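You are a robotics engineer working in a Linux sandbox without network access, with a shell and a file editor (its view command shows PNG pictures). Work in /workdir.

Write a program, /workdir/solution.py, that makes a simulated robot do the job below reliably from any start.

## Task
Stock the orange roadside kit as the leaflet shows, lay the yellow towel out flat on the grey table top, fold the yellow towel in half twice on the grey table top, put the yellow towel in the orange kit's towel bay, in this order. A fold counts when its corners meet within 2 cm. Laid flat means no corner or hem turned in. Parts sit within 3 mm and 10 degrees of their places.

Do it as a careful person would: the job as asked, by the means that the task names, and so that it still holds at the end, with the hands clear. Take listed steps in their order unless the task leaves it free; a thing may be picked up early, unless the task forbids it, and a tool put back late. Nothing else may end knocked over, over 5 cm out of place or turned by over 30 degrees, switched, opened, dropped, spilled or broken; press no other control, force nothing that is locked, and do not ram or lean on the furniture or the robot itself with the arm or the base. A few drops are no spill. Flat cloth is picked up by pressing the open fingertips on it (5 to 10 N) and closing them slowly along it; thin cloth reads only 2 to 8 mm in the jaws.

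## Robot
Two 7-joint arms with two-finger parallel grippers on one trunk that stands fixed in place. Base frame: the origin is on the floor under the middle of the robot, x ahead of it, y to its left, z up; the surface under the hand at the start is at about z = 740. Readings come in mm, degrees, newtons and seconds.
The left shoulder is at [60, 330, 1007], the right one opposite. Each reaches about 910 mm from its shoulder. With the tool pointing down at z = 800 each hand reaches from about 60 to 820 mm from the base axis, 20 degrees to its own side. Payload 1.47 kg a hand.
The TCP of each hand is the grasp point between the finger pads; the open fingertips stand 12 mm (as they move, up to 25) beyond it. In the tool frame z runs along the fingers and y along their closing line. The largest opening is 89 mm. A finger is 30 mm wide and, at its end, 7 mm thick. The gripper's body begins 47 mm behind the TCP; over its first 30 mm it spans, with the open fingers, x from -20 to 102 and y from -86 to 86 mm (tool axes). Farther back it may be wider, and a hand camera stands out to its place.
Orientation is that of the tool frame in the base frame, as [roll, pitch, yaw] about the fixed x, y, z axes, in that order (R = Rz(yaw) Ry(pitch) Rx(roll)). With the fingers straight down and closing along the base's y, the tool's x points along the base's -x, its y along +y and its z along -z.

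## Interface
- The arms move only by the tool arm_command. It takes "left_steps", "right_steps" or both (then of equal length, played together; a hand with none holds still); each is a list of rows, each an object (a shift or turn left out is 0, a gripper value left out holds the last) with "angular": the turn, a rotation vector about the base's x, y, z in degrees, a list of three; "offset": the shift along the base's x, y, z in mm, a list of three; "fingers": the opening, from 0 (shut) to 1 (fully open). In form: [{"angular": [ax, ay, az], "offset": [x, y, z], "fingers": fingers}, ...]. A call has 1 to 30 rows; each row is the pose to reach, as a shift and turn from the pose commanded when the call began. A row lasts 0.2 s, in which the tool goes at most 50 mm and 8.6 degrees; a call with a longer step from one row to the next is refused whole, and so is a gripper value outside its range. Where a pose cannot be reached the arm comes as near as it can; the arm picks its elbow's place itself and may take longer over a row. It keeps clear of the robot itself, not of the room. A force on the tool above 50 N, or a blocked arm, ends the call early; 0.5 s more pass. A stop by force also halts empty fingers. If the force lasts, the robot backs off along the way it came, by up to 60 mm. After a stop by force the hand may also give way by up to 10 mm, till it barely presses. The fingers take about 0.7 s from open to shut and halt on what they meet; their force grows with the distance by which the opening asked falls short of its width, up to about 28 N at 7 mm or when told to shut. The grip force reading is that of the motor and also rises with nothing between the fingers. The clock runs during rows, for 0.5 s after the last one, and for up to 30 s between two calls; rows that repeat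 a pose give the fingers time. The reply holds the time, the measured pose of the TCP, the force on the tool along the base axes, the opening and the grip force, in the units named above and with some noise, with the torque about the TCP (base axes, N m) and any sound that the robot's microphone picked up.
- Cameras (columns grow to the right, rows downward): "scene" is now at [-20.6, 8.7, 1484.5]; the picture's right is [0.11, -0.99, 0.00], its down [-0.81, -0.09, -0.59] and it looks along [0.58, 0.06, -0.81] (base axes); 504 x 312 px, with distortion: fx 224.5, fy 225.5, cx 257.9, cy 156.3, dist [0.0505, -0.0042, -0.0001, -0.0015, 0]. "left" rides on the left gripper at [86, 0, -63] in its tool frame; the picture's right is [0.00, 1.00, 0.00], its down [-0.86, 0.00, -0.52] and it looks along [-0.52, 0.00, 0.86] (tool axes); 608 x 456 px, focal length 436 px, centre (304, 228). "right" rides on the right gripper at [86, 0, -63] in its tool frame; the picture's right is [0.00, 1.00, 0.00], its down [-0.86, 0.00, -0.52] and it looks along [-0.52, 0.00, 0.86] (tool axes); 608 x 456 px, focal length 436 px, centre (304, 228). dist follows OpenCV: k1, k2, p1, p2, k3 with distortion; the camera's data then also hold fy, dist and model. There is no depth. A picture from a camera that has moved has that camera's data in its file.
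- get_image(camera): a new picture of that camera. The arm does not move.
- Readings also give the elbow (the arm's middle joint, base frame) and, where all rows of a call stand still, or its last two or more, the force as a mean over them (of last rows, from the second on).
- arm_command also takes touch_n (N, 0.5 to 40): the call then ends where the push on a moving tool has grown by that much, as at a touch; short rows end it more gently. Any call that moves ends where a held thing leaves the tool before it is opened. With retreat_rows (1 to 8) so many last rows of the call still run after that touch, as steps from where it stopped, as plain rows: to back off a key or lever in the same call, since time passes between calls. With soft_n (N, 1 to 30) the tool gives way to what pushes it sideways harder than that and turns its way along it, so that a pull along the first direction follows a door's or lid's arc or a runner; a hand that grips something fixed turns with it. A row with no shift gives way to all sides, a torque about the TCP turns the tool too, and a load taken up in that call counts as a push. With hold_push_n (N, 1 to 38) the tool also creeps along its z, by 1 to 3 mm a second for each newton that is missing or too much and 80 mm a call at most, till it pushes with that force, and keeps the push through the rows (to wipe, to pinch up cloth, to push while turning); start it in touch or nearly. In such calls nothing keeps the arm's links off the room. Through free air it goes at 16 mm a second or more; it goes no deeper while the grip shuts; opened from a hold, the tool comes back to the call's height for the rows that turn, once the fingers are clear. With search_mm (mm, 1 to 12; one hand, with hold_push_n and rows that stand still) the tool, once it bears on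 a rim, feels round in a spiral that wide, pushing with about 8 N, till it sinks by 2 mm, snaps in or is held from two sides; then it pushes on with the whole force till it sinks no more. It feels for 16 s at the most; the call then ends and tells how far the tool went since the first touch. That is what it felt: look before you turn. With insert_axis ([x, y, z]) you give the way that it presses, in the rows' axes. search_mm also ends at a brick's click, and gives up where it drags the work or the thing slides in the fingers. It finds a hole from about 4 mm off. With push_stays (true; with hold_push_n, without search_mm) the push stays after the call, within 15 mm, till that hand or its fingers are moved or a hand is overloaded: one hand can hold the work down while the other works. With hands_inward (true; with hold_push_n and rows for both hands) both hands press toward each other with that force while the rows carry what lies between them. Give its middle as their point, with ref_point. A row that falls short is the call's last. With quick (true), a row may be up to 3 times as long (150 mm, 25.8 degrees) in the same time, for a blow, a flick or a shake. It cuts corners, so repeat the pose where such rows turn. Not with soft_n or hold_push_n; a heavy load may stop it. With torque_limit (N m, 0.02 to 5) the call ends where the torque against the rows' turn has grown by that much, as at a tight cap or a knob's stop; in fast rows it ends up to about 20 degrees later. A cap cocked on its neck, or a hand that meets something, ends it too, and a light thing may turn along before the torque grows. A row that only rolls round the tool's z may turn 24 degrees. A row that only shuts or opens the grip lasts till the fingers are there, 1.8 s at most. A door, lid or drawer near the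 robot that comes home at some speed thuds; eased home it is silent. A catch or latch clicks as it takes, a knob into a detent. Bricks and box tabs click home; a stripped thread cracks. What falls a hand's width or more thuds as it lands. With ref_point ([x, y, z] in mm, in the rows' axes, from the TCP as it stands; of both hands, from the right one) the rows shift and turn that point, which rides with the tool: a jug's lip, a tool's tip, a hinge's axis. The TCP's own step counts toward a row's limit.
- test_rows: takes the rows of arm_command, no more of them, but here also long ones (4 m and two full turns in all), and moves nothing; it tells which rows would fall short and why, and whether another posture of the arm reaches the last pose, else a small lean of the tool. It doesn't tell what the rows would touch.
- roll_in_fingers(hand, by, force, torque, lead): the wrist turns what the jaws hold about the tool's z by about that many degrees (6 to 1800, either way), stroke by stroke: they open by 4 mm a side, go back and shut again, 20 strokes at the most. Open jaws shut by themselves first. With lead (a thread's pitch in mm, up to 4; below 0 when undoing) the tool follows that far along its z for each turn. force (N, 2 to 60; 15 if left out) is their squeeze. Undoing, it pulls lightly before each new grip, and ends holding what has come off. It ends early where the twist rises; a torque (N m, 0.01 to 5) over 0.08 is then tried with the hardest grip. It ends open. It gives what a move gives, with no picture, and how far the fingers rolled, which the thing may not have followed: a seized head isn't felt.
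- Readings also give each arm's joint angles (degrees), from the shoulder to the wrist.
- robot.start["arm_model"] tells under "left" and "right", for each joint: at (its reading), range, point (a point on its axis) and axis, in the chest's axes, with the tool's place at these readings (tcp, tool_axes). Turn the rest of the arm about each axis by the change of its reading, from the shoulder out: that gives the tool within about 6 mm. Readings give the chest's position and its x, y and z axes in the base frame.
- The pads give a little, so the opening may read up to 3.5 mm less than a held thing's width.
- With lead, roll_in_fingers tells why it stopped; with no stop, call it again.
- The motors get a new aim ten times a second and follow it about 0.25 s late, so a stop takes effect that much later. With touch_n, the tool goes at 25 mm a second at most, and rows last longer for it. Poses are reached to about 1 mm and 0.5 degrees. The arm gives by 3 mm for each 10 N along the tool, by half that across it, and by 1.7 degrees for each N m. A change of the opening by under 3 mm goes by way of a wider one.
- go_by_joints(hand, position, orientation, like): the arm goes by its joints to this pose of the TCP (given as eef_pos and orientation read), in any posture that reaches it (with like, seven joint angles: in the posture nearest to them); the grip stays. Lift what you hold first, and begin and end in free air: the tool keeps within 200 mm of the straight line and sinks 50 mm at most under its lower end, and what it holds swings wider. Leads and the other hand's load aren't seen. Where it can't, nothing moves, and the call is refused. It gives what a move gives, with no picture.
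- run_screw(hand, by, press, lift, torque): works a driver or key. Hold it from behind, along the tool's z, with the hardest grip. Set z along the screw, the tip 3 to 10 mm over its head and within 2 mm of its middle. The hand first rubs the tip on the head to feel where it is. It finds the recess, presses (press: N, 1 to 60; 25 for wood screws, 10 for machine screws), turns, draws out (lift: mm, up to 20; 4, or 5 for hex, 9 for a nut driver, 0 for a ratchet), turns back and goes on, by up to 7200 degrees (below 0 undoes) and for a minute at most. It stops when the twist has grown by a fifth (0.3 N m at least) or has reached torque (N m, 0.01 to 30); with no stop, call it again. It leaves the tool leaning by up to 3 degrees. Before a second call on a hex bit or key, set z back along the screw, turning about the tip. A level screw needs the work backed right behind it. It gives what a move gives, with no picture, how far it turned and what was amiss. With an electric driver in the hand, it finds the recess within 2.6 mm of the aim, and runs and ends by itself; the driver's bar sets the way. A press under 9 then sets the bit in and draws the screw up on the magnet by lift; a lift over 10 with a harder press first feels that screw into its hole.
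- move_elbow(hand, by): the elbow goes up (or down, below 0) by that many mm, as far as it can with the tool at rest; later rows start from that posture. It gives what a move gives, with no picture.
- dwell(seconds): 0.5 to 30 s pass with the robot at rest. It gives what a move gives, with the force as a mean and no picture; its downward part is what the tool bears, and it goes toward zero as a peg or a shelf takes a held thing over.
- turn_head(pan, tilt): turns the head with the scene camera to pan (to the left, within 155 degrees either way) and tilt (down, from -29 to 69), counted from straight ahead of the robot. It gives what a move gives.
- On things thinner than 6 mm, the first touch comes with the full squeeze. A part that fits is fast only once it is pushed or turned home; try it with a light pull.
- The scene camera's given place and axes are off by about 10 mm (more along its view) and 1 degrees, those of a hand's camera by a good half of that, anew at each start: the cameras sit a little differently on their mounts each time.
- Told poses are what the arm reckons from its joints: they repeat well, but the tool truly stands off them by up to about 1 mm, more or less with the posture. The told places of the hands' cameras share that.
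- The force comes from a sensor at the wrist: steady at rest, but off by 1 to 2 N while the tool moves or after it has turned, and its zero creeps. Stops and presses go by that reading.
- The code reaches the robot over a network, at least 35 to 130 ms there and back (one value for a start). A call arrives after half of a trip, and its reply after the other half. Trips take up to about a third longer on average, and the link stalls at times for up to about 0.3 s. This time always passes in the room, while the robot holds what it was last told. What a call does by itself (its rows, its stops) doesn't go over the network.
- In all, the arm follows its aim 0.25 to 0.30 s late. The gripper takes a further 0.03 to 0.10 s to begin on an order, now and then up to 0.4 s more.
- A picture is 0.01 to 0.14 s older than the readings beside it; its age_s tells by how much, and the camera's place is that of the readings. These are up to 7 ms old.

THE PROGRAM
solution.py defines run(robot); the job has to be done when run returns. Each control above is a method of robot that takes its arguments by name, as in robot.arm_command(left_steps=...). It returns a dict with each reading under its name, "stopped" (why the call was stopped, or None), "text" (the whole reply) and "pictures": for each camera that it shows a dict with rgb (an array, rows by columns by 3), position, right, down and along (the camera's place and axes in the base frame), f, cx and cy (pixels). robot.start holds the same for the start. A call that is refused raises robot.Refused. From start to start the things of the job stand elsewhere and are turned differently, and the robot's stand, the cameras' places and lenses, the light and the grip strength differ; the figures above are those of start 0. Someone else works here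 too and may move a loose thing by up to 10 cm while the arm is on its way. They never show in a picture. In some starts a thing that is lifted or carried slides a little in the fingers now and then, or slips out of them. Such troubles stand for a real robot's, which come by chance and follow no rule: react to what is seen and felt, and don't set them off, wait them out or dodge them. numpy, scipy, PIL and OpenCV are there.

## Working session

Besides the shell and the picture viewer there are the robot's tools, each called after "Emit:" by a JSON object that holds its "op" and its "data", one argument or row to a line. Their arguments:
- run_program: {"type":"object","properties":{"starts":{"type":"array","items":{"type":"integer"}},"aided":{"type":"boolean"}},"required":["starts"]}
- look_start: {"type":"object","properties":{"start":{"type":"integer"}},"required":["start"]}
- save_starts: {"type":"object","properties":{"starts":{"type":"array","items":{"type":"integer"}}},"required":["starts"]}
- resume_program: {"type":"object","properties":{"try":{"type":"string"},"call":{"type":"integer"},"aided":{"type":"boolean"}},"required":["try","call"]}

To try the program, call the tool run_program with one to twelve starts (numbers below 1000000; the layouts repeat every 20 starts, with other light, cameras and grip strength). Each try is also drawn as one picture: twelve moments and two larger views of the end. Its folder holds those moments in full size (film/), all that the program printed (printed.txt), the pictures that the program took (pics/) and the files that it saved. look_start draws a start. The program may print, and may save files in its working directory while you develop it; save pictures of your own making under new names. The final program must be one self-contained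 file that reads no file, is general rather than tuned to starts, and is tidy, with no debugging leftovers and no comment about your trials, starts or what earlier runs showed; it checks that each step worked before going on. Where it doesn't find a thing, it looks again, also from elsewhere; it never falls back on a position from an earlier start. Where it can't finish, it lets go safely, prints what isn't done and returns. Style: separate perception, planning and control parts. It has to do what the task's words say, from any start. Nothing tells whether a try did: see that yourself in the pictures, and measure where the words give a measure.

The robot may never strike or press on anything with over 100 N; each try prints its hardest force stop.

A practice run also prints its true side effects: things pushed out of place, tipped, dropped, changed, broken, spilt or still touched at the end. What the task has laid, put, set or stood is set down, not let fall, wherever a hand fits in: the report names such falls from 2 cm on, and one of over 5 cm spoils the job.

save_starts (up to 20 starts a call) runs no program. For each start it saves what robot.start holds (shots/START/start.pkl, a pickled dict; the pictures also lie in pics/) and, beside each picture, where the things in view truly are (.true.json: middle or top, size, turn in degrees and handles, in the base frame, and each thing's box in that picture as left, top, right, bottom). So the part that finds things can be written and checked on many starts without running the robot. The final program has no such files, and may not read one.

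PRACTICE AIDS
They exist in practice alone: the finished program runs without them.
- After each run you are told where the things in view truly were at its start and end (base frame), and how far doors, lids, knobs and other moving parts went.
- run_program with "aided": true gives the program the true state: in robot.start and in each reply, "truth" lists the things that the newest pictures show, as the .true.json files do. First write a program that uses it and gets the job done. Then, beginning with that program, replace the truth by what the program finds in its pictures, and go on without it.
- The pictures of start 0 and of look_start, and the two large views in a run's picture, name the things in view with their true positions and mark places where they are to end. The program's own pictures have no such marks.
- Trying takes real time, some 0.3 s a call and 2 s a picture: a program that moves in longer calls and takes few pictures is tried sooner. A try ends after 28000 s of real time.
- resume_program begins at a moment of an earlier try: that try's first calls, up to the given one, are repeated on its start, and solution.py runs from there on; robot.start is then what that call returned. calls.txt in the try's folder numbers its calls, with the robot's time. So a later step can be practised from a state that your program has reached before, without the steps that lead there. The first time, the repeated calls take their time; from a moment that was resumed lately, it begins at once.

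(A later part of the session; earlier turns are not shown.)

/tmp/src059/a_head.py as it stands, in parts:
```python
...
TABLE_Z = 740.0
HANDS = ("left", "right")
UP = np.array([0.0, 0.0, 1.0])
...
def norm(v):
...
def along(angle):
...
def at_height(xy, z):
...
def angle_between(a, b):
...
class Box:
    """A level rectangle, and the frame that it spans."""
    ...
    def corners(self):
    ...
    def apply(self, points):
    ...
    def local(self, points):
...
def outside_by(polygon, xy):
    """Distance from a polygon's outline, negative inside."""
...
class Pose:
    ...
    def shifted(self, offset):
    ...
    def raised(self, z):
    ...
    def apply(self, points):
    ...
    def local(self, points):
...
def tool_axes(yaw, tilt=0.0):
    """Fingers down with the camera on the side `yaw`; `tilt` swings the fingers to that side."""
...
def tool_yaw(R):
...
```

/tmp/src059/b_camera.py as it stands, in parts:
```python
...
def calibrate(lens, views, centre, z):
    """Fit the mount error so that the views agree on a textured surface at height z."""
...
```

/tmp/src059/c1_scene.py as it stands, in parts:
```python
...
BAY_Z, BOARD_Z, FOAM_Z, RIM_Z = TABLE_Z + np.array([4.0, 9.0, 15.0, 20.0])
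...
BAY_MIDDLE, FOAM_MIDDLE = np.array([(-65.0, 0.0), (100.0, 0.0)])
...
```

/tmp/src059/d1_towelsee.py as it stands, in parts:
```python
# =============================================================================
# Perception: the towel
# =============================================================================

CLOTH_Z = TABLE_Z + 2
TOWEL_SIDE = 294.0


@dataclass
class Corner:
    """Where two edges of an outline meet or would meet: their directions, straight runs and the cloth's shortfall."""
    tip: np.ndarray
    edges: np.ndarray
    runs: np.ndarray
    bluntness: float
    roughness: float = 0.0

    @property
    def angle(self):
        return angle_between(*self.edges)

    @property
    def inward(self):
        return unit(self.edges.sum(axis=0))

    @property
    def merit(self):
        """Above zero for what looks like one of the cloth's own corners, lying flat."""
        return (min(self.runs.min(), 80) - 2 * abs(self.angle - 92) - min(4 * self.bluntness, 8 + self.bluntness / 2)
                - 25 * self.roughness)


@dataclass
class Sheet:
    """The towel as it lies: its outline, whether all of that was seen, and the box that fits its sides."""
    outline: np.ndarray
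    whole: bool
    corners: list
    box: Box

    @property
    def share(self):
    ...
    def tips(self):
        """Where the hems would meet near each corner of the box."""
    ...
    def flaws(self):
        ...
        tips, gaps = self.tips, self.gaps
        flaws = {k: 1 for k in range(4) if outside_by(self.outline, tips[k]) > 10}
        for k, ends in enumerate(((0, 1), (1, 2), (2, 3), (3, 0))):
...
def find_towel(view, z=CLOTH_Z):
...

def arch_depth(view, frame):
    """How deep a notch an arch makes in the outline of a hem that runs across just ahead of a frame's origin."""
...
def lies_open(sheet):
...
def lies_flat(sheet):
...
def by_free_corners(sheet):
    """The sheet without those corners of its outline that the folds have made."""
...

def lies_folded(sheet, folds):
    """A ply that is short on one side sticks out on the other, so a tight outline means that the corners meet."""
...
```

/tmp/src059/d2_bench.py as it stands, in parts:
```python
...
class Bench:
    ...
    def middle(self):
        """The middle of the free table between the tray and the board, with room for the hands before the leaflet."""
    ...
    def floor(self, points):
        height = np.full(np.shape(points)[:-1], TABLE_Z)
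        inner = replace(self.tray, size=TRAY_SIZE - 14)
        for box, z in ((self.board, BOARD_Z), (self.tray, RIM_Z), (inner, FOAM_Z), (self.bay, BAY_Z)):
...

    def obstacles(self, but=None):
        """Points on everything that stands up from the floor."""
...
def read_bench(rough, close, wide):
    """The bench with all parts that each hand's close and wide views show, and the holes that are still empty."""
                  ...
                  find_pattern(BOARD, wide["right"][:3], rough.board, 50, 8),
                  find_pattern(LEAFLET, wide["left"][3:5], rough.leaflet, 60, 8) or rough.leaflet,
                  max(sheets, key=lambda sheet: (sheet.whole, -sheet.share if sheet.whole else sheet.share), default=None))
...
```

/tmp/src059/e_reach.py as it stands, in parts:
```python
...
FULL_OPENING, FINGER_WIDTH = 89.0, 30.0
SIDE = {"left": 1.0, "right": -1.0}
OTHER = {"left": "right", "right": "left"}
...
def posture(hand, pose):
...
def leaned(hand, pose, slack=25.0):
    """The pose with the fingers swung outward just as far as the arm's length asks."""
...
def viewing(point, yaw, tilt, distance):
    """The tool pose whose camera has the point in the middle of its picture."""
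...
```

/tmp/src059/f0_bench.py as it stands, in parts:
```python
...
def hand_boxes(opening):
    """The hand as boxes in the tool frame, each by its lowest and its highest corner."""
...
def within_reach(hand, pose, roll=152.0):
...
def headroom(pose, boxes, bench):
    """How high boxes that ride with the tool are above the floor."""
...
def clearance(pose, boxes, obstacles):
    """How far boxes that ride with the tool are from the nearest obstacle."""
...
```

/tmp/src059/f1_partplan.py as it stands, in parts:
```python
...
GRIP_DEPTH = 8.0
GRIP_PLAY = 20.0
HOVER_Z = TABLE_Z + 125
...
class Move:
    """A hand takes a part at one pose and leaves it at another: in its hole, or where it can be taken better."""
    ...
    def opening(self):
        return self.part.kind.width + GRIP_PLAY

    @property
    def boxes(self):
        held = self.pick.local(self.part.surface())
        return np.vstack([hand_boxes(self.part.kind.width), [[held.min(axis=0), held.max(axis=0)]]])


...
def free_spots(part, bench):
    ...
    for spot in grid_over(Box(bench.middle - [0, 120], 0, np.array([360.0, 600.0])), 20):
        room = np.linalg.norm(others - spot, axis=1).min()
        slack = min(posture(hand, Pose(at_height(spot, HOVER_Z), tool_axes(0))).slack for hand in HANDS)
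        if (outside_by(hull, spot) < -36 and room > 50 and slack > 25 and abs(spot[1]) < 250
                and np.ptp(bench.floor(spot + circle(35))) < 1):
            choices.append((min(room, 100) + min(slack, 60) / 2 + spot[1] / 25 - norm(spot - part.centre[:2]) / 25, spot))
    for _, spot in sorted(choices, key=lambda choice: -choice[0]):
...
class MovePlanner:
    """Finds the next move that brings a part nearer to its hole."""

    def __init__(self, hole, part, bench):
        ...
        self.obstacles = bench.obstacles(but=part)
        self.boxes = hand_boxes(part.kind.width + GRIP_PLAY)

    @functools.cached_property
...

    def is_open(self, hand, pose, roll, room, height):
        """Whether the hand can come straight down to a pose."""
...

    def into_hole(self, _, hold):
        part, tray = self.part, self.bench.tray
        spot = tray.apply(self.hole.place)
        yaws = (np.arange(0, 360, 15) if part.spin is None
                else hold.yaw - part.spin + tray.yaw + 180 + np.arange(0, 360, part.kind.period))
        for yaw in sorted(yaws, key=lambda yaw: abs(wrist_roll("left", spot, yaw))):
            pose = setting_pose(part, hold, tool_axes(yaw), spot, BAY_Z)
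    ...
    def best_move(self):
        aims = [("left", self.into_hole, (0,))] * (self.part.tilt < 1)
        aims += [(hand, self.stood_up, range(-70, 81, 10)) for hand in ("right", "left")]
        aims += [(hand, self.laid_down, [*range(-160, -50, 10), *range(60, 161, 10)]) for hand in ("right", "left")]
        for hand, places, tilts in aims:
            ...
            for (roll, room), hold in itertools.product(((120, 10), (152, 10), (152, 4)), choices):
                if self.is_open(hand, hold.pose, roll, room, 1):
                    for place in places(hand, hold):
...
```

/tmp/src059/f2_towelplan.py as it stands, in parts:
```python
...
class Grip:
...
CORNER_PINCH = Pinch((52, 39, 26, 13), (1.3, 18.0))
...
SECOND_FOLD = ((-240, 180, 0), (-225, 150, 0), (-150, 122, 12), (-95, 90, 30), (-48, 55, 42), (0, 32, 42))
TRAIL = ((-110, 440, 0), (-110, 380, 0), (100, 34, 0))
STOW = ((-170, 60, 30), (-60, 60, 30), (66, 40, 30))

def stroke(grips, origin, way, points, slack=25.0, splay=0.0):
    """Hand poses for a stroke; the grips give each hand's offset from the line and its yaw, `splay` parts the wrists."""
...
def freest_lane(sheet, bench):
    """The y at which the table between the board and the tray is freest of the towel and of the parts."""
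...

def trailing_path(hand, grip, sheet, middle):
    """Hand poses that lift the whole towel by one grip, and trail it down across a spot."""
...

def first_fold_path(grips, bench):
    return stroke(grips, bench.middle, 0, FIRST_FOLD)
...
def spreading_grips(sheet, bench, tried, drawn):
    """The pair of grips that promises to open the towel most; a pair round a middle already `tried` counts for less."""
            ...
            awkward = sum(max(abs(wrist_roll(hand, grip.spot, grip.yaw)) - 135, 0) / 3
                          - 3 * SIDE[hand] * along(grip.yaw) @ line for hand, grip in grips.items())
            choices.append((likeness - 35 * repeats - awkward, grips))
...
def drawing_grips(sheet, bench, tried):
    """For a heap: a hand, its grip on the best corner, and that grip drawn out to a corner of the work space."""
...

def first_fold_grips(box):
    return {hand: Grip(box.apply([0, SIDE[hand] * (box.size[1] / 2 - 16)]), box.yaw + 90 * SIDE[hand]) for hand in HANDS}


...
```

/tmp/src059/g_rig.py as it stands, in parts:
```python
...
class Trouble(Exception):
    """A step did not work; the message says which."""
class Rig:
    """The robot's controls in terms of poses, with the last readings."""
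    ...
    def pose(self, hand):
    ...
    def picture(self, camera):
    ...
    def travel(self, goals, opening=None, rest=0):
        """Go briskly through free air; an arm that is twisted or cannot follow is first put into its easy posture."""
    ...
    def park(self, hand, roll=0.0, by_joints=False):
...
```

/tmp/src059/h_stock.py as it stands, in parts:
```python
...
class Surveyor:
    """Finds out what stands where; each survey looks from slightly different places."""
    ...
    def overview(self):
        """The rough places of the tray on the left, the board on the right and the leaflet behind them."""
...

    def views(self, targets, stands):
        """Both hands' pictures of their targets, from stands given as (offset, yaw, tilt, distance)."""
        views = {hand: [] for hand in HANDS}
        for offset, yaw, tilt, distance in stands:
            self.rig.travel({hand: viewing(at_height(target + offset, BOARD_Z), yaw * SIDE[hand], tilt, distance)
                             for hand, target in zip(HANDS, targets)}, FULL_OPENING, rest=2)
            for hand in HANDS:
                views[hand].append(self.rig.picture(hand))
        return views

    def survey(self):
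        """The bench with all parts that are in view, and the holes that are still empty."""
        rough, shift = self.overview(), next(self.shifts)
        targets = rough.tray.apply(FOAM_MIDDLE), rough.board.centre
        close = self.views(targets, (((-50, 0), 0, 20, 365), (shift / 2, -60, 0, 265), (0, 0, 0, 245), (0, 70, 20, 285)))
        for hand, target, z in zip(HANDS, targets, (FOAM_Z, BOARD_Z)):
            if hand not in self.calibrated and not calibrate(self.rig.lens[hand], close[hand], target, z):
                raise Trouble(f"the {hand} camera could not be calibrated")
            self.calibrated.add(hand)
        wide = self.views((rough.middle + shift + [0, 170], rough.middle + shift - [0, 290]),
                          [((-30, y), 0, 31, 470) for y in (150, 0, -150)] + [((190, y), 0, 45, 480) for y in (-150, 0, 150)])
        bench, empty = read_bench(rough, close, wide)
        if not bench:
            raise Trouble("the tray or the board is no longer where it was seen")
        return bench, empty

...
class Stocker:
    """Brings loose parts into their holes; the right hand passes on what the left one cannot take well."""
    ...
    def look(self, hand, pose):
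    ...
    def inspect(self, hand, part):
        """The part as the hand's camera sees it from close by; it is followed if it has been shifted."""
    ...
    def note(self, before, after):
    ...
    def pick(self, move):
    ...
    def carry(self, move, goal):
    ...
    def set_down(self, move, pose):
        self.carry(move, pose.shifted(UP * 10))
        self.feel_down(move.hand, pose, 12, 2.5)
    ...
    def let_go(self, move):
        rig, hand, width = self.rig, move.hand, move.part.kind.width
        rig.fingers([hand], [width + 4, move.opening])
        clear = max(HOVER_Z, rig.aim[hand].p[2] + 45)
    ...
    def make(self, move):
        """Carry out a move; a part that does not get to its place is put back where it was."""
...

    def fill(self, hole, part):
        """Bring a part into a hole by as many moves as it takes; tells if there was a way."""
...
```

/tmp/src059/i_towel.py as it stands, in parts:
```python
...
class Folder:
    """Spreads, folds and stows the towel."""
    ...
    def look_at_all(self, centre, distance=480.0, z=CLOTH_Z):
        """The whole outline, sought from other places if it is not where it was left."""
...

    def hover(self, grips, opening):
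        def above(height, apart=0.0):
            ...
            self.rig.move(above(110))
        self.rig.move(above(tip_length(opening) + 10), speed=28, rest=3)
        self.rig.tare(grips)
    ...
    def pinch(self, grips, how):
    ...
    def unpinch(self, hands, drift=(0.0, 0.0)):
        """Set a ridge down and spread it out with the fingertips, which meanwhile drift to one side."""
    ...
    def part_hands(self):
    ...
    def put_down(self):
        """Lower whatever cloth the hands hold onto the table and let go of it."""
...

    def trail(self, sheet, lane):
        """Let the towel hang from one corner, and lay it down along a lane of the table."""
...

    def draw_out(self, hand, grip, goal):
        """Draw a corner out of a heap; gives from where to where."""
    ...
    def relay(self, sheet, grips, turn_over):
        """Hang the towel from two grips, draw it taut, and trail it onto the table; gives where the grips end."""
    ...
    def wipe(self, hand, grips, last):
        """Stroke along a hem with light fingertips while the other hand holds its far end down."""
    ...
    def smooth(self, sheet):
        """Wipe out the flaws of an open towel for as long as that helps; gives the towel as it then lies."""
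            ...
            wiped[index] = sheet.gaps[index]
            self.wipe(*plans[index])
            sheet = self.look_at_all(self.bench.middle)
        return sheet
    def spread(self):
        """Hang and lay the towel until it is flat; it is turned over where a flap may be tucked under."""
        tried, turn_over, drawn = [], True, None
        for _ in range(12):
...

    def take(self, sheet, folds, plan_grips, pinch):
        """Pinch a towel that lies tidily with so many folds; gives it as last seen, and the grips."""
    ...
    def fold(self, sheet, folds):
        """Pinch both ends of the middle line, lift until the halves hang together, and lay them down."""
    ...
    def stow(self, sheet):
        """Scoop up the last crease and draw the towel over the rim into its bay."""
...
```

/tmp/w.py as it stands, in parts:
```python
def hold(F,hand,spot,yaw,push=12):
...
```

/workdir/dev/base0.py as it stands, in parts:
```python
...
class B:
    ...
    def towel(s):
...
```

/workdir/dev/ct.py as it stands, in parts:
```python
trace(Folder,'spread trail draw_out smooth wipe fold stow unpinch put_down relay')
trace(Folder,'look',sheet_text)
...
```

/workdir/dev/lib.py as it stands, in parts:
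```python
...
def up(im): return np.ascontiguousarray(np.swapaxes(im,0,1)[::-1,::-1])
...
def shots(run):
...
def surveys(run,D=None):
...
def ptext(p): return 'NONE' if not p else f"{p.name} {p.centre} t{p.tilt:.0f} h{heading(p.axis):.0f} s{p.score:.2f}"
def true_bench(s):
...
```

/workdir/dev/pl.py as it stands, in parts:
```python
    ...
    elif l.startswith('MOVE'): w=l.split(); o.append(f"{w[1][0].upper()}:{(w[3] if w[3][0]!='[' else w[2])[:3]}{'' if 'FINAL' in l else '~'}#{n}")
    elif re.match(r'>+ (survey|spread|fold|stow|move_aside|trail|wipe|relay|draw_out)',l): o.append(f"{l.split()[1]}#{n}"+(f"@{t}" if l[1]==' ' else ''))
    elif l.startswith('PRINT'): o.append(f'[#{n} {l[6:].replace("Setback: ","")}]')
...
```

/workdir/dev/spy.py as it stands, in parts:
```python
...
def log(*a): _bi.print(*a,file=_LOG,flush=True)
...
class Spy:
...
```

View /tmp/m.png

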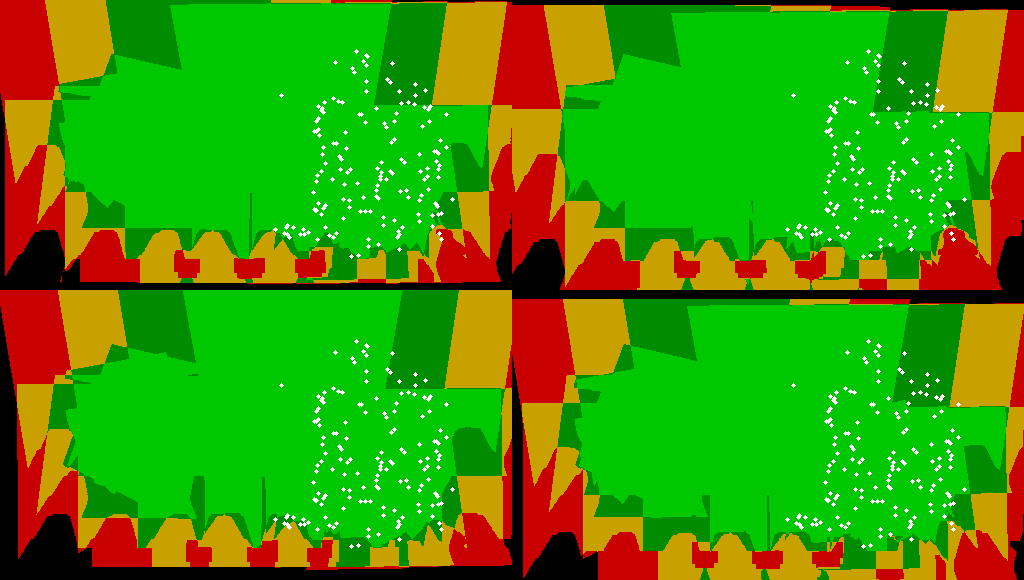

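```bash
cd /workdir && for n in 511 512 513 514; do grep -E "^  # $n " runs/059_start200/log.txt | sed -E 's/ M\[[^]]*\]//g' | cut -c1-330; done; cat > /tmp/ed.py <<'E'
exec(open('/workdir/dev/ed.py').read())
# ---- perception
sub('d2_bench.py','TRAY_SIZE - 14','TRAY_SIZE - 12')
sub('d2_bench.py','wide["left"][3:5]','wide["left"][-3:-1]')
sub('d2_bench.py','''    def obstacles(self, but=None):''','''    def loose(self, name):
        return [part for part in self.parts if part.name == name and not part.sunk]

    def obstacles(self, but=None):''')
sub('d1_towelsee.py','''    """The towel as it lies: its outline, whether all of that was seen, and the box that fits its sides."""''',
'''    """The towel as it lies: its outline, whether all of that was seen, the box that fits its sides, and
    the corners of that box at which the cloth stands up."""''')
sub('d1_towelsee.py','''    corners: list
    box: Box
''','''    corners: list
    box: Box
    raised: tuple = ()
''')
sub('d1_towelsee.py','if outside_by(self.outline, tips[k]) > 10}','if outside_by(self.outline, tips[k]) > 10 or k in self.raised}')
sub('d1_towelsee.py','''def arch_depth(''','''def corner_shortfalls(sheet, view):
    """How far the cloth seems to stop short of each corner; seen from beyond its own side, a raised corner does."""
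    seen = replace(find_towel(view) or sheet, box=sheet.box)
    return [outside_by(seen.outline, tip) for tip in seen.tips]


def with_raised_corners(sheet, right_view, left_view):
    shortfalls = corner_shortfalls(sheet, right_view)[:2] + corner_shortfalls(sheet, left_view)[2:]
    return replace(sheet, raised=tuple(k for k in range(4) if shortfalls[k] > 14))


def arch_depth(''')
# ---- part planning
sub('f1_partplan.py','GRIP_PLAY = 20.0','GRIP_PLAY, HOLE_PLAY = 20.0, 8.0')
sub('f1_partplan.py','''        return self.part.kind.width + GRIP_PLAY

''','''        return self.part.kind.width + GRIP_PLAY

    @property
    def last_opening(self):
        return self.part.kind.width + (HOLE_PLAY if self.final else GRIP_PLAY)

''')
sub('f1_partplan.py','''        room = np.linalg.norm(others - spot, axis=1).min()
''','''        room, way = np.linalg.norm(others - spot, axis=1).min(), norm(spot - part.centre[:2])
''')
sub('f1_partplan.py','room > 50 and slack','min(room, way) > 50 and slack')
sub('f1_partplan.py','- norm(spot - part.centre[:2]) / 25, spot))','- way / 25, spot))')
sub('f1_partplan.py','''nearer to its hole."""''','''nearer to its hole or, with no hole, out of the way."""''')
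sub('f1_partplan.py','''        self.boxes = hand_boxes(part.kind.width + GRIP_PLAY)
''','')
between('f1_partplan.py','    def is_open(','    def into_hole','''    def is_open(self, hand, pose, opening, roll, room, height=1):
        """Whether the hand can come straight down to a pose."""
        boxes = hand_boxes(opening)
        return (all(within_reach(hand, pose.shifted(UP * lift), roll) for lift in (0, 80))
                and headroom(pose, boxes, self.bench) > height
                and all(clearance(pose.shifted(UP * lift), boxes, self.obstacles) > room for lift in (0, 35, 80)))

''')
sub('f1_partplan.py','''        yaws = (np.arange(0, 360, 15) if part.spin is None
                else hold.yaw - part.spin + tray.yaw + 180 + np.arange(0, 360, part.kind.period))
        for yaw in sorted(yaws,''','''        if part.spin is None:
            yaws = np.arange(0, 360, 15)
        else:
            yaws = np.arange(180, 540, part.kind.period) + (90 if part.kind.period < 360 else hold.yaw - part.spin)
        for yaw in sorted(tray.yaw + yaws,''')
sub('f1_partplan.py','''    def into_hole(self, _, hold):
''','''    def into_hole(self, _, hold):
        """With its mark toward the robot; a part with flats turns square to the fingers as they close."""
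''')
sub('f1_partplan.py','''* (self.part.tilt < 1)''','''if self.hole and self.part.tilt < 1 else []''')
s=open('/workdir/src/f1_partplan.py').read(); i=s.index('                if self.is_open(hand, hold.pose, roll')
open('/workdir/src/f1_partplan.py','w').write(s[:i]+'''                if self.is_open(hand, hold.pose, self.part.kind.width + GRIP_PLAY, roll, room):
                    for place in places(hand, hold):
                        move = Move(hand, self.part, hold.pose, place, final)
                        if self.is_open(hand, place, move.last_opening, roll, room, -1 if final else 1):
                            return move
        return None


def blocker(hole, part, bench):
    """A neighbour that has to go before a hand can take the part, or None."""
    nearest = sorted((other for other in bench.parts if other is not part), key=lambda other: norm(other.centre - part.centre))
    for count, other in enumerate(nearest[:4], 1):
        if MovePlanner(hole, part, replace(bench, parts=nearest[count:])).best_move():
            return next((other for other in nearest[:count][::-1] if MovePlanner(None, other, bench).best_move()), None)
    return None


def under_towel(holes, bench):
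    """The names of the parts for these holes that the towel may cover, or keep the hands from."""
    names = [hole.name for hole in holes] if bench.towel else []
    return {name for name in names
            if sum(outside_by(bench.towel.outline, part.centre) > 70 for part in bench.loose(name)) < names.count(name)}


''')
sub('f1_partplan.py','''    for count, other in enumerate(nearest[:4], 1):''','''    for count in range(1, 5):''')
# ---- stocking control
between('h_stock.py','    def views(','        bench, empty = read_bench','''    def views(self, targets, stands):
        """Each hand's pictures of its target, from stands given as (offset, yaw, tilt, distance)."""
        views = {hand: [] for hand in targets}
        for offset, yaw, tilt, distance in stands:
            self.rig.travel({hand: viewing(at_height(target + offset, BOARD_Z), yaw * SIDE[hand], tilt, distance)
                             for hand, target in targets.items()}, FULL_OPENING, rest=2)
            for hand in targets:
                views[hand].append(self.rig.picture(hand))
        return views

    def survey(self):
        """The bench with all parts that are in view, and the holes that are still empty."""
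        rough, shift = self.overview(), next(self.shifts)
        targets = {"left": rough.tray.apply(FOAM_MIDDLE), "right": rough.board.centre}
        close = self.views(targets, (((-50, 0), 0, 20, 365), (shift / 2, -60, 0, 265), (0, 0, 0, 245), (0, 70, 20, 285)))
        for hand, z in zip(HANDS, (FOAM_Z, BOARD_Z)):
            if hand not in self.calibrated and not calibrate(self.rig.lens[hand], close[hand], targets[hand], z):
                raise Trouble(f"the {hand} camera could not be calibrated")
            self.calibrated.add(hand)
        targets = {"left": rough.middle + shift + [0, 170], "right": rough.middle + shift - [0, 290]}
        near = self.views(targets, [((-30, y), 0, 31, 470) for y in (150, 0, -150)])
        aside = self.views({"right": targets["right"]}, [((-30, -250), 0, 31, 470)])
        far = self.views(targets, [((190, y), 0, 45, 480) for y in (-150, 0, 150)])
        wide = {hand: near[hand] + aside.get(hand, []) + far[hand] for hand in HANDS}
''')
sub('h_stock.py','self.carry(move, pose.shifted(UP * 10))','self.carry(move, pose.shifted(UP * 18))')
sub('h_stock.py','[width + 4, move.opening]','[width + 4, move.last_opening]')
s=open('/workdir/src/h_stock.py').read(); i=s.index('    def fill(')
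open('/workdir/src/h_stock.py','w').write(s[:i]+'''    def bring(self, hole, part):
        """Bring a part into a hole by as many moves as it takes, or with no hole aside; tells if there was a way."""
        seen_by = "left" if part.sunk else None
        for _ in range(10):
            move = MovePlanner(hole, part, self.bench).best_move()
            if seen_by and not move:
                neighbour = hole and blocker(hole, part, self.bench)
                if neighbour and self.bring(None, neighbour):
                    continue
                break
            hand = move.hand if move else HANDS[int(part.centre[1] < 0)]
            self.rig.park(OTHER[hand])
            if not seen_by or (move.final and seen_by != hand):
                part, seen_by = self.inspect(hand, part), hand
                continue
            self.make(move)
            if move.final:
                self.note(part, seated_part(hole, self.bench.tray))
                if seating(hole, self.bench.tray, [self.look(hand, self.rig.aim[hand])]) is None:
                    raise Trouble(f"the {part.name} does not sit in its hole")
                return True
            left = part.moved(move.pick, move.place)
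            part, seen_by = self.note(part, replace(left, axis=UP) if left.tilt < 45 else left), None
            if not hole:
                return True
        return False

    def stock(self, holes):
        """Fill holes, first with what lies astray in the tray, then with what stands; tells if any was filled."""
        bench, empty = self.bench, holes
        while empty:
            pairs = sorted(((hole, part) for hole in empty for part in bench.loose(hole.name)),
                           key=lambda pair: (bench.floor(pair[1].centre) < FOAM_Z, pair[1].tilt > 45))
            pair = next((pair for pair in pairs if MovePlanner(*pair, bench).best_move()), pairs and pairs[0])
            if not pair or not self.bring(*pair):
                break
            empty = [hole for hole in empty if hole != pair[0]]
        return empty != holes


''')
# ---- towel planning
sub('f2_towelplan.py','''TRAIL = ((-110, 440, 0), (-110, 380, 0), (100, 34, 0))
''','''SHORT_TRAIL = ((-130, 440, 0), (-130, 380, 0), (100, 34, 0))
LONG_TRAIL = ((-240, 440, 0), (-240, 395, 0), (175, 34, 0))
''')
between('f2_towelplan.py','def trailing_path','def first_fold_path','''def trailing_path(hand, grip, sheet, middle, ways, points):
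    """Hand poses that lift the whole towel by one grip, and trail it down across a spot the way best within reach."""
    def slack(way):
        return min(posture(hand, pose).slack for pose in stroke(trailed, 0.0, way, points, -math.inf)[hand])

    trailed = {hand: Grip(middle, -60 * SIDE[hand])}
    lift = stroke({hand: Grip(sheet.box.centre, grip.yaw)}, 0.0, 0, ((0, 200, 0), (0, points[0][1], 0)))
    return lift[hand] + stroke(trailed, 0.0, max(ways, key=slack), points)[hand]


def side_views(box):
    """For each hand, a pose from which it looks aslant at the two corners on its own side."""
    return {hand: viewing(at_height(box.apply([0, SIDE[hand] * (box.size[1] / 2 + 90)]), TABLE_Z), -90 * SIDE[hand], 60, 310)
            for hand in HANDS}


''')
# ---- towel control
between('i_towel.py','    def hover(','        self.rig.move(above(tip_length','''    def examine(self):
        """The towel seen from above and, where it seems flat from there, also from both sides."""
        sheet = self.look_at_all(self.bench.middle)
        if not lies_flat(sheet):
            return sheet
        self.rig.travel(side_views(sheet.box), FULL_OPENING, rest=2)
        return with_raised_corners(sheet, self.rig.picture("right"), self.rig.picture("left"))

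    def hover(self, grips, opening):
        """Hands that end close together come in from apart, the left one from farther out so that its elbow yields well."""
        def above(height, shifts=((0, 0), (0, 0))):
            return {hand: leaned(hand, Pose(at_height(grip.spot + shifts[HANDS.index(hand)], self.bench.floor(grip.spot) + height),
                                            tool_axes(grip.yaw)), 5) for hand, grip in grips.items()}

        if len(grips) == 2 and grips["left"].spot[1] - grips["right"].spot[1] < 200:
            self.rig.travel(above(170, ((max(540 - grips["left"].spot[0], 0), 50), (0, -170))), opening)
            self.rig.move(above(110))
        else:
            self.rig.travel(above(130), opening)
''')
between('i_towel.py','    def trail(','    def draw_out','''    def trail(self, sheet, middle, ways, points):
        """Let the towel hang from one corner, and lay it down in a line; gives where that corner ends."""
        hand, grip, _ = drawing_grips(sheet, self.bench, []) or (None, None, None)
        if not hand:
            return None
        self.rig.park(OTHER[hand])
        if self.pinch({hand: grip}, CORNER_PINCH):
            self.rig.move({hand: trailing_path(hand, grip, sheet, middle, ways, points)}, speed=20)
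        self.unpinch([hand])
        return self.rig.aim[hand].p[:2]

    def move_aside(self):
        """Take the towel off whatever it may cover."""
        sheet = self.look_at_all(self.bench.middle)
        self.trail(sheet, np.array([self.bench.middle[0], freest_lane(sheet, self.bench)]), (0,), SHORT_TRAIL)

    def shake_out(self, sheet):
        """Trail the towel, each time by the end that hung lowest, until it lies at full length; gives its ends."""
        ends, sheet = None, by_free_corners(sheet)
        for _ in range(3):
            head = self.trail(sheet, self.bench.middle, (60, -60), LONG_TRAIL)
            if head is None:
                break
            sheet = self.look_at_all(self.bench.middle)
            tail = max(sheet.outline, key=lambda point: norm(point - head))
            ends, sheet = (tail, head), by_corners_near(sheet, tail)
            if norm(tail - head) > 320:
                break
        return ends

''')
sub('i_towel.py','''            self.wipe(*plans[index])
            sheet = self.look_at_all(self.bench.middle)''','''            self.wipe(*plans[index])
            sheet = self.examine()''')
between('i_towel.py','        tried, turn_over, drawn = [], True, None','    def take(','''        tried, turn_over, drawn, heaped = [], True, None, 0
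        for _ in range(16):
            sheet = self.smooth(self.examine())
            if lies_flat(sheet):
                return sheet
            turn_over, heaped = turn_over or lies_open(sheet), (heaped + 1) * (sheet.share < 0.62)
            score, grips = spreading_grips(sheet if tried else by_free_corners(sheet), self.bench, tried[-2:], drawn)
            drawing = drawing_grips(sheet, self.bench, tried[-2:])
            ends = self.shake_out(sheet) if not drawn and (sheet.share < 0.3 or heaped > 5) else None
            if ends:
                tried, turn_over, drawn, heaped = [ends[1]], False, ends, 0
            elif drawing and (not grips or (sheet.share < 0.45 and score < 100 and not drawn)):
                tried, turn_over, drawn = tried + [drawing[1].spot], True, self.draw_out(*drawing)
            elif grips:
                tried = tried[-1:] * (sheet.share < 0.45) + [self.relay(sheet, grips, turn_over)]
                turn_over, drawn = False, None
            else:
                raise Trouble("no corner of the towel is within reach")
            self.part_hands()
        raise Trouble("the towel does not lie flat")

''')
sub('d1_towelsee.py','''def lies_folded(''','''def by_corners_near(sheet, spot):
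    """The sheet with only the corners at one of its ends."""
    nearest = min((norm(corner.tip - spot) for corner in sheet.corners), default=0)
    return replace(sheet, corners=[corner for corner in sheet.corners if norm(corner.tip - spot) < nearest + 25])


def lies_folded(''')
open('/workdir/src/j_job.py','w').write('''# =============================================================================
# Control: the job
# =============================================================================

STEPS = ("stock the kit", "lay the towel out flat", "fold the towel twice", "put the towel in its bay")
MOST_SETBACKS, MOST_REPEATS, MOST_SECONDS = 24, 6, 6000


class Job:
    """Takes the steps in their order, and starts over from a new survey when one has not worked."""

    def __init__(self, robot):
        self.rig = Rig(robot)
        self.surveyor = Surveyor(self.rig)
        self.folder = None
        self.covered = set()
        self.done = 0

    def stock(self):
        """Take the leaflet's steps one by one, with a survey before and after each."""
        for _ in range(6):
            bench, empty = self.surveyor.survey()
            self.folder = Folder(self.rig, bench)
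            if not empty:
                return
            covered_before, self.covered = self.covered, under_towel(empty, bench)
            holes = [hole for hole in empty if hole.step == empty[0].step]
            if not Stocker(self.rig, bench).stock(holes):
                if covered_before & under_towel(holes, bench):
                    self.covered = set()
                    self.folder.move_aside()
                raise Trouble(f"no {holes[0].name} is in sight and within reach")
        raise Trouble("a part does not sit in its hole")

    def attempt(self):
        self.done = 0
        self.stock()
        self.done = 1
        sheet = self.folder.spread()
        self.done = 2
        sheet = self.folder.fold(self.folder.fold(sheet, 1), 2)
        self.done = 3
        self.folder.stow(sheet)
        self.done = 4

    def empty_hands(self):
        if self.folder:
            self.folder.put_down()

    def park_hands(self):
        for hand in HANDS:
            self.rig.park(hand)


def run(robot):
    job, setbacks = Job(robot), []
    while job.done < len(STEPS):
        stuck = len(setbacks) >= MOST_REPEATS and len(set(setbacks[-MOST_REPEATS:])) == 1
        if stuck or len(setbacks) >= MOST_SETBACKS or job.rig.reading["time_s"] > MOST_SECONDS:
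            print(f"Not done: {', '.join(STEPS[job.done:])}.")
            return
        for action in (job.attempt, job.empty_hands, job.park_hands):
            try:
                action()
            except (Trouble, robot.Refused) as trouble:
                setbacks.append(str(trouble))
                print(f"Setback: {trouble}.")
    print("The job is done.")
''')
E
python3 /tmp/ed.py; cat > /tmp/a.py <<'E'
exec(open('/workdir/dev/lib.py').read())
import time
ln=lambda m:'NONE' if not m else f"{m.hand} {m.part.name} {m.pick.p} y{tool_yaw(m.pick.R):.0f} -> {m.place.p} y{tool_yaw(m.place.R):.0f} {m.final}"
run,name,ks=(('059_start217','tape roll',lambda n:n<10 or 560<n<600),('059_start211','wheel nut',lambda n:800<n<830))[int(sys.argv[1])]
for n,rough,close,wide,g in surveys(run):
    if ks(n):
        B,E=read_bench(rough,close,wide); t=time.time()
        h=[h for h in E if h.name==name][0]; p=B.loose(name)[0]
        m=MovePlanner(h,p,B).best_move(); print(run,n,ptext(p),ln(m),under_towel(E,B),round(time.time()-t))
        if not m: b=blocker(h,p,B); print('  blocker',ptext(b),b and ln(MovePlanner(None,b,B).best_move()),round(time.time()-t))
if sys.argv[1]=='1':
  for s in (1,5,7,9,10,15):
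    B=true_bench(s); V=side_views(Box(B.middle,0,np.array([294,294.]))); o=[]
    for h in HANDS:
        a=posture(h,V[h]); P=trailing_path(h,Grip(B.middle,0),Sheet(0,0,0,Box(B.middle,0)),B.middle,(60,-60),LONG_TRAIL)
        o.append(f"{h} {V[h].p} sl{a.slack:.0f} b{a.bend:.0f} r{a.roll:.0f} c{clearance(V[h],hand_boxes(89),B.obstacles()):.0f} | {P[2].p[:2]-B.middle} lean{[round(angle_between(q.R[:,2],-UP)) for q in P]} {[int(within_reach(h,q)) for q in P]} c{clearance(P[-1],hand_boxes(60),B.obstacles()):.0f}")
    print(s,*o,sep='\n  ')
E
(python3 /tmp/a.py 0 & python3 /tmp/a.py 1; wait)
```

```text
  # 511 arm 924.2 1849 r p[483.3,66.3,767.3] F[0.8,-0.7,10.4] w13.2 o[-179.7,0.5,-178.2] j[18,40,28,100,-26,46,-121] hold_=11.2  
  # 512 arm 925.6 1857 r p[483.3,67.2,767.1] F[0.1,0.9,9.7] w4.8 o[-179.9,0.2,-177.8] j[18,40,29,100,-26,46,-122]  
  # 513 arm 926.4 1863 r p[483.3,67.2,767.1] F[0.1,0.7,10.1] w4.8 o[-179.8,0.2,-177.8] j[18,40,29,100,-26,46,-122]  {'right hand out of reach, approached as far as the arm can': 'row 1 (row 1: the arm would meet the other arm; short by 9.0 mm and 0.0 degrees)'}
  # 514 get_image right TOWEL [[458, 193, 741], [462, -55, 742], [464, -64, 741], [480, 179, 741]] 0.44 769.0
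059_start211 813 wheel nut [570.4 318.7 765.4] t90 h8 s0.70 NONE set() 0
  blocker penlight [588.3 272.  782. ] t0 h0 s0.00 right penlight [582.2 265.9 816.9] y45 -> [414.4 -63.3 812.9] y-9 False 1
1
  left [552.  360.4 905.5] sl153 b88 r-137 c30 | [-120.   207.8] lean[0, 12, 0, 0, 16] [1, 1, 1, 1, 1] c30
  right [ 552.  -389.8  905.5] sl139 b90 r138 c30 | [-120.  -207.8] lean[0, 12, 0, 0, 12] [1, 1, 1, 1, 1] c15
5
  left [402.  513.6 905.5] sl167 b100 r-151 c30 | [-120.   207.8] lean[0, 0, 0, 0, 0] [1, 1, 1, 1, 1] c30
  right [ 402.  -236.6  905.5] sl332 b76 r141 c30 | [-120.  -207.8] lean[0, 8, 0, 0, 16] [1, 1, 1, 1, 0] c22
7
  left [384.2 413.6 905.5] sl251 b92 r-150 c30 | [-120.   207.8] lean[0, 0, 0, 0, 0] [1, 1, 1, 1, 1] c30
  right [ 384.2 -336.6  905.5] sl300 b86 r147 c30 | [-120.  -207.8] lean[0, 0, 0, 0, 0] [1, 1, 1, 1, 1] c1
9
  left [552.  463.6 905.5] sl100 b98 r-138 c30 | [-120.   207.8] lean[0, 4, 0, 0, 4] [1, 1, 1, 1, 1] c30
  right [ 552.  -286.6  905.5] sl182 b81 r135 c30 | [-120.  -207.8] lean[0, 20, 0, 0, 32] [1, 1, 1, 1, 1] c30
10
  left [452.  313.6 905.5] sl258 b83 r-142 c30 | [-120.   207.8] lean[0, 4, 0, 0, 8] [1, 1, 1, 1, 1] c30
  right [ 452.  -436.6  905.5] sl189 b93 r146 c30 | [-120.  -207.8] lean[0, 0, 0, 0, 0] [1, 1, 1, 1, 1] c9
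15
  left [402.  340.4 905.5] sl284 b86 r-147 c30 | [-120.   207.8] lean[0, 0, 0, 0, 0] [1, 1, 1, 1, 1] c30
  right [ 402.  -409.8  905.5] sl241 b91 r149 c30 | [-120.  -207.8] lean[0, 0, 0, 0, 0] [1, 1, 1, 1, 1] c1
059_start217 6 tape roll [ 866.9 -185.4  751.6] t0 h0 s0.72 right tape roll [ 859.3 -187.4  772.6] y15 -> [627.4   2.4 770.5] y61 False {'grease pot'} 0
059_start217 567 tape roll [489.6 147.8 752.5] t0 h0 s0.74 left tape roll [489.6 147.8 773.7] y-30 -> [699.  405.1 778.7] y45 True {'penlight'} 0
```

```bash
cd /workdir && cat > dev/pc.py <<'E'
"pc.py NNN: clearance of logged hand poses to seated parts / leaflet in the towel phase"
exec(open('/workdir/dev/lib.py').read())
import re
for f in sorted(glob.glob(f'/workdir/runs/{sys.argv[1]}_start*/log.txt')):
    s=int(f.split('start')[1].split('/')[0]); B=true_bench(s); O=B.obstacles(); on=False;o=[];tag=''
    for l in open(f):
        if l.startswith('> '): on=l[2:6] in('spre','fold','stow','put_')
        if m:=re.match(r'>+ (relay|draw|fold:\d|stow|wipe|trail)',l): tag=m[1]
        if on:
          for m in re.finditer(r' ([lr]) p(\[.*?\]) F(\[.*?\]) w(\S+) M\S+ o(\[.*?\])',l):
            q=Pose(np.array(eval(m[2])),Rotation.from_euler('xyz',eval(m[5]),degrees=True).as_matrix()); c=clearance(q,hand_boxes(float(m[4])),O)
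            if c<4: o.append(f"{tag}#{l.split()[1]}{m[1]} c{c:.0f} pen{q.local(B.parts[-1].centre+38*UP).round()} F{m[3]}")
    T=[(t['tilt'],*np.round(t['centre']-B.parts[-1].centre).astype(int).tolist()) for d in shots(f.split('/')[-2]) if d['stack'][:1] and d['stack'][0][:4] in('spre','fold','stow') for t in d['truth'] or [] if 'penlight' in t['name']]
    print(s,set(T),len(o),*o[::max(len(o)//3,1)][:4],*[x for x in o if 'fold' in x],sep='\n   ')
E
python3 dev/pc.py 059
```

```text
200
   {(0, 0, -1, 0)}
   2
   fold:1#440l c2 pen[125.  -9. -52.] F[-0.5,0.0,-0.3]
   fold:1#441l c2 pen[125.  -9. -52.] F[-0.4,0.0,0.1]
   fold:1#440l c2 pen[125.  -9. -52.] F[-0.5,0.0,-0.3]
   fold:1#441l c2 pen[125.  -9. -52.] F[-0.4,0.0,0.1]
201
   set()
   0
203
   {(0, 0, 0, 0)}
   20
   relay#479r c2 pen[-135. -235.  -49.] F[-0.1,-0.1,-0.3]
   relay#485r c1 pen[-135. -233.  -59.] F[-1.9,-0.6,9.0]
   relay#519l c1 pen[106. -16. -46.] F[-0.3,-0.3,-0.3]
   fold:1#544l c0 pen[104. -10. -52.] F[0.0,-0.5,0.6]
   fold:1#544l c0 pen[104. -10. -52.] F[0.0,-0.5,0.6]
   fold:1#545l c0 pen[104.  -9. -52.] F[0.6,-0.2,0.8]
205
   {(0, 0, 0, 0)}
   8
   relay#393l c1 pen[106. -18. -46.] F[-0.2,-0.1,0.1]
   relay#395l c0 pen[106. -18. -51.] F[0.0,-0.2,0.2]
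   relay#397l c0 pen[106. -19. -54.] F[-2.4,0.1,8.6]
   fold:1#419l c0 pen[103.  -9. -51.] F[-0.1,0.1,0.2]
   fold:1#419l c0 pen[103.  -9. -51.] F[-0.1,0.1,0.2]
   fold:1#420l c0 pen[103.  -9. -51.] F[-0.2,0.2,0.2]
207
   {(0, -1, 1, 0)}
   20
   relay#486l c1 pen[104.   7. -46.] F[0.0,0.1,-0.1]
   relay#492l c0 pen[105. -17. -55.] F[-1.3,0.5,5.3]
   relay#817l c0 pen[103.   3. -52.] F[-0.2,-0.1,0.3]
   fold:1#841l c0 pen[102.   7. -62.] F[-0.8,-0.1,2.5]
   fold:1#512l c0 pen[103.   7. -62.] F[-1.0,-2.0,1.7]
   fold:1#513l c0 pen[103.   8. -62.] F[-0.9,0.4,-0.6]
   fold:1#841l c0 pen[102.   7. -62.] F[-0.8,-0.1,2.5]
   fold:1#842l c0 pen[102.   8. -62.] F[-0.5,0.2,1.1]
208
   {(0, 1, 0, 0)}
   8
   relay#543l c0 pen[108. -14. -47.] F[-0.2,-0.4,0.0]
   relay#545l c0 pen[108. -14. -52.] F[0.1,0.0,0.2]
   relay#547l c0 pen[109. -15. -54.] F[-1.9,0.4,7.0]
   fold:1#567l c0 pen[105. -10. -50.] F[-0.3,-0.4,0.0]
   fold:1#567l c0 pen[105. -10. -50.] F[-0.3,-0.4,0.0]
   fold:1#568l c0 pen[105. -10. -50.] F[0.0,-0.5,0.0]
211
   set()
   0
212
   {(0, 1, 0, 0)}
   7
   relay#669l c1 pen[109. -25. -46.] F[0.3,0.2,-0.2]
   relay#671l c0 pen[108. -24. -51.] F[0.2,0.3,0.2]
   relay#673l c0 pen[108. -25. -54.] F[-1.4,0.9,6.6]
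   fold:1#722l c0 pen[100.  -9. -51.] F[-0.1,-0.3,0.2]
   fold:1#721l c0 pen[100. -10. -51.] F[-0.1,-0.2,-0.1]
   fold:1#722l c0 pen[100.  -9. -51.] F[-0.1,-0.3,0.2]
213
   {(0, 0, -1, 0)}
   6
   wipe#560r c0 pen[ -71. -313.  -44.] F[-0.3,-0.2,0.2]
   wipe#565r c0 pen[ -71. -313.  -53.] F[-1.5,-1.0,4.9]
   fold:1#585l c0 pen[104. -10. -50.] F[0.3,-0.2,0.1]
   fold:1#585l c0 pen[104. -10. -50.] F[0.3,-0.2,0.1]
   fold:1#586l c0 pen[104. -10. -51.] F[0.1,0.2,0.2]
215
   {(0, -1, 0, 0)}
   8
   relay#687l c1 pen[108. -19. -46.] F[-0.3,0.3,0.7]
   relay#689l c0 pen[110. -19. -47.] F[-1.9,0.8,5.8]
   relay#691l c0 pen[110. -20. -51.] F[-1.1,0.9,5.4]
   fold:1#768l c0 pen[ 77. -10. -50.] F[0.1,-2.9,0.1]
   fold:1#768l c0 pen[ 77. -10. -50.] F[0.1,-2.9,0.1]
   fold:1#769l c0 pen[ 76. -10. -50.] F[0.2,0.0,0.2]
217
   set()
   0
218
   {(0, -1, 0, 0)}
   15
   relay#622l c1 pen[ 84. -17. -46.] F[-0.8,-1.0,2.2]
   relay#627l c0 pen[ 86. -30. -52.] F[-0.2,0.1,0.7]
   relay#682l c0 pen[108.  -8. -54.] F[-2.3,0.7,8.7]
   fold:1#705l c0 pen[104.  -9. -50.] F[0.0,-0.3,-0.1]
   fold:1#706l c0 pen[104.  -9. -50.] F[0.0,-0.2,0.1]
```

```bash
cd /workdir && cat > /tmp/ed.py <<'E'
exec(open('/workdir/dev/ed.py').read())
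between('f2_towelplan.py','def trailing_path','def side_views','''def trailing_path(hand, grip, sheet, bench, middle, ways, points):
    """Hand poses that lift the whole towel by one grip, and trail it down across a spot the way that is easiest."""
    def ease(path):
        room = clearance(path[-1].raised(TABLE_Z + 22), hand_boxes(60), bench.obstacles())
        return min(posture(hand, pose).slack for pose in path) + 10 * room

    paths = (stroke({hand: Grip(middle, yaw)}, 0.0, way, points, -math.inf)[hand] for way in ways for yaw in (0, 60, -60))
    lift = stroke({hand: Grip(sheet.box.centre, grip.yaw)}, 0.0, 0, ((0, 200, 0), (0, points[0][1], 0)))[hand]
    return lift + [leaned(hand, pose) for pose in max(paths, key=ease)]


''')
sub('i_towel.py','trailing_path(hand, grip, sheet, middle,','trailing_path(hand, grip, sheet, self.bench, middle,')
sub('f2_towelplan.py','''def first_fold_grips(box):
    return {hand: Grip(box.apply([0, SIDE[hand] * (box.size[1] / 2 - 16)]), box.yaw + 90 * SIDE[hand]) for hand in HANDS}''',
'''def first_fold_grips(box):
    """On both side hems, with the cameras turned away from the kit."""
    return {hand: Grip(box.apply([0, SIDE[hand] * (box.size[1] / 2 - 16)]), box.yaw - 90) for hand in HANDS}''')
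sub('f2_towelplan.py','- 3 * SIDE[hand] * along(grip.yaw) @ line','+ 3 * along(grip.yaw) @ line')
sub('f1_partplan.py','''        aims += [(hand, self.stood_up, range(-70, 81, 10)) for hand in ("right", "left")]
        aims += [(hand, self.laid_down, [*range(-160, -50, 10), *range(60, 161, 10)]) for hand in ("right", "left")]''',
'''        hands = HANDS if self.part.centre[1] > self.bench.tray.corners[:, 1].min() else HANDS[::-1]
        aims += [(hand, self.stood_up, range(-70, 81, 10)) for hand in hands]
        aims += [(hand, self.laid_down, [*range(-160, -50, 10), *range(60, 161, 10)]) for hand in hands]''')
between('j_job.py','STEPS = (','MOST_SETBACKS,','''TOWEL_STEPS = ["lay the towel out flat", "fold the towel twice", "put the towel in its bay"]
''')
sub('j_job.py','''        self.done = 0

    def stock(self):''','''        self.stocked, self.towel_steps = False, 0

    @property
    def undone(self):
        return ["stock the kit"] * (not self.stocked) + TOWEL_STEPS[self.towel_steps:]

    def stock(self):''')
sub('j_job.py','''            self.folder = Folder(self.rig, bench)
            if not empty:''','''            self.folder, self.stocked = Folder(self.rig, bench), not empty
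            if self.stocked:''')
between('j_job.py','    def attempt(','    def empty_hands','''    def attempt(self):
        """The kit comes first, and is checked once more when the towel is in it."""
        self.stock()
        if self.undone:
            self.towel_steps = 0
            sheet = self.folder.spread()
            self.towel_steps = 1
            sheet = self.folder.fold(self.folder.fold(sheet, 1), 2)
            self.towel_steps = 2
            self.folder.stow(sheet)
            self.towel_steps = 3
            self.stock()

''')
sub('j_job.py','while job.done < len(STEPS):','while job.undone:')
sub('j_job.py',"', '.join(STEPS[job.done:])","', '.join(job.undone)")
E
python3 /tmp/ed.py; sed -i "s/trace(Folder,'spread trail/trace(Folder,'spread shake_out trail/" dev/ct.py; cat >> dev/ct.py <<'E'
_cs=corner_shortfalls
def corner_shortfalls(sh,v):
    r=_cs(sh,v); t=Spy.me.thing('towel'); K=np.array(t['own_corners']) if t else None; left=v.pose.p[1]>sh.box.centre[1]
    log('SHORT',*[f"{r[k]:.1f}"+(f"/z{K[np.linalg.norm(K[:,:2]-sh.tips[k],axis=1).argmin(),2]-740:.0f}" if t else '') for k in((2,3) if left else(0,1))]); return r
E
sed -i 's/(survey|spread|fold|stow|move_aside|trail/(survey|spread|fold|stow|move_aside|shake_out|trail/' dev/pl.py
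cat dev/tpl.py | head -30; cat dev/rs.py | head -30
```

```text
import sys; A=sys.argv[1:]; sys.argv=sys.argv[:1]
exec(open('/workdir/dev/tp.py').read())
OUT=pickle.load(open('/tmp/fits.pkl','rb'))
for s in map(int,A) if A else S36:
    V,K=run36(s); B=bench36(K); t0=time.time()
    vs=V['survey','right']+V['leaf','left']
    B.towel=max(filter(None,map(find_towel,vs)),key=lambda s:(s.whole,s.share))
    for t in K.values():
        if not any(n in t['name'] for n in('pot','tape','bearing','bottle','nut','penlight')): continue
        f=OUT.get((s,('part',t['name'],tuple(t['centre'])))); n=NAME(t['name'])
        if outside_by(B.towel.outline,t['centre'])>0: B.parts.append(Part(n,np.array(t['centre'])+[0,0,.5],f[2] if f else UP,spin=(t['yaw']-90) if KINDS[n].mark else None))
    o=[]
    for h in HOLES:
        ps=sorted((p for p in B.parts if p.name==h.name and not p.sunk),key=lambda p:p.tilt)
        if not ps: continue
        p=ps[0]; o.append('| '+h.name.split()[-1][:3])
        for _ in range(4):
            m=MovePlanner(h,p,B).best_move()
            if not m: o.append(f'NONE{p.centre}'); break
            L=looking_poses(m.hand,p,B); R=route(B,m.hand,m.pick,m.place,m.boxes,B.obstacles(but=p))
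            ln=lambda q:round(angle_between(q.R[:,2],-UP))
            o.append(m.hand[0].upper()+(f'{ln(m.pick)}>{ln(m.place)}' if ln(m.pick) or ln(m.place) else '')+f"h{max(q.p[2] for q in R)-m.pick.p[2]:.0f}"+('' if len(L)==3 else f'v{len(L)}')+('' if all(within_reach(m.hand,q,170) for q in R) else '!'))
            B.parts.remove(p); q=p.moved(m.pick,m.place)
            p=seated_part(h,B.tray) if m.final else replace(q,axis=UP if q.tilt<45 else q.axis,spin=37. if p.kind.mark else None); B.parts.append(p)
            if m.final: break
    print(s,*o,round(time.time()-t0),flush=True)
"rs.py RUN : prints code for resumed(robot) -> rig, bench"
exec(open('/workdir/dev/lib.py').read())
import re
run=sys.argv[1]; D=shots(run); L={d['cam']:(np.array(d['lens']).tolist(),np.array(d['grey'] if 'grey' in d else _grey(run,d['cam'])).tolist()) for d in D}
m=re.findall(r'tray \[(.*?)\] (\S+) board \[(.*?)\] (\S+) leaf \[(.*?)\] (\S+)',open(f'/workdir/runs/{run}/log.txt').read())
if m: m=m[-1]; B=[([float(x) for x in m[i].split()],float(m[i+1])) for i in(0,2,4)]
else:
    import json
    T=[t for f in glob.glob(f'/workdir/shots/{int(run.split("start")[1])%20}/pics/*.true.json') for t in (lambda j:j if isinstance(j,list) else j.get('things',j))(json.load(open(f)))]+[t for d in D for t in d['truth'] or []]
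    g=lambda n:(lambda t:Box(np.array(t['centre'][:2]),t['yaw']+90))(next(t for t in T if t['name'].endswith(n))); l=g('leaflet')
    B=[(b.centre.tolist(),b.yaw) for b in(g('tray'),g('board'),Box(l.apply([-96.5,0]),l.yaw))]
print(f'''
def resumed(robot):
    rig=Rig(Spy(robot))
    for c,(e,g) in {L}.items(): rig.lens[c].error=np.array(e); rig.lens[c].grey=np.float32(g)
    return rig,Bench(*[Box(np.array(c),y,s) for (c,y),s in zip({B},(TRAY_SIZE,BOARD_SIZE,(0,0)))])
''')
```

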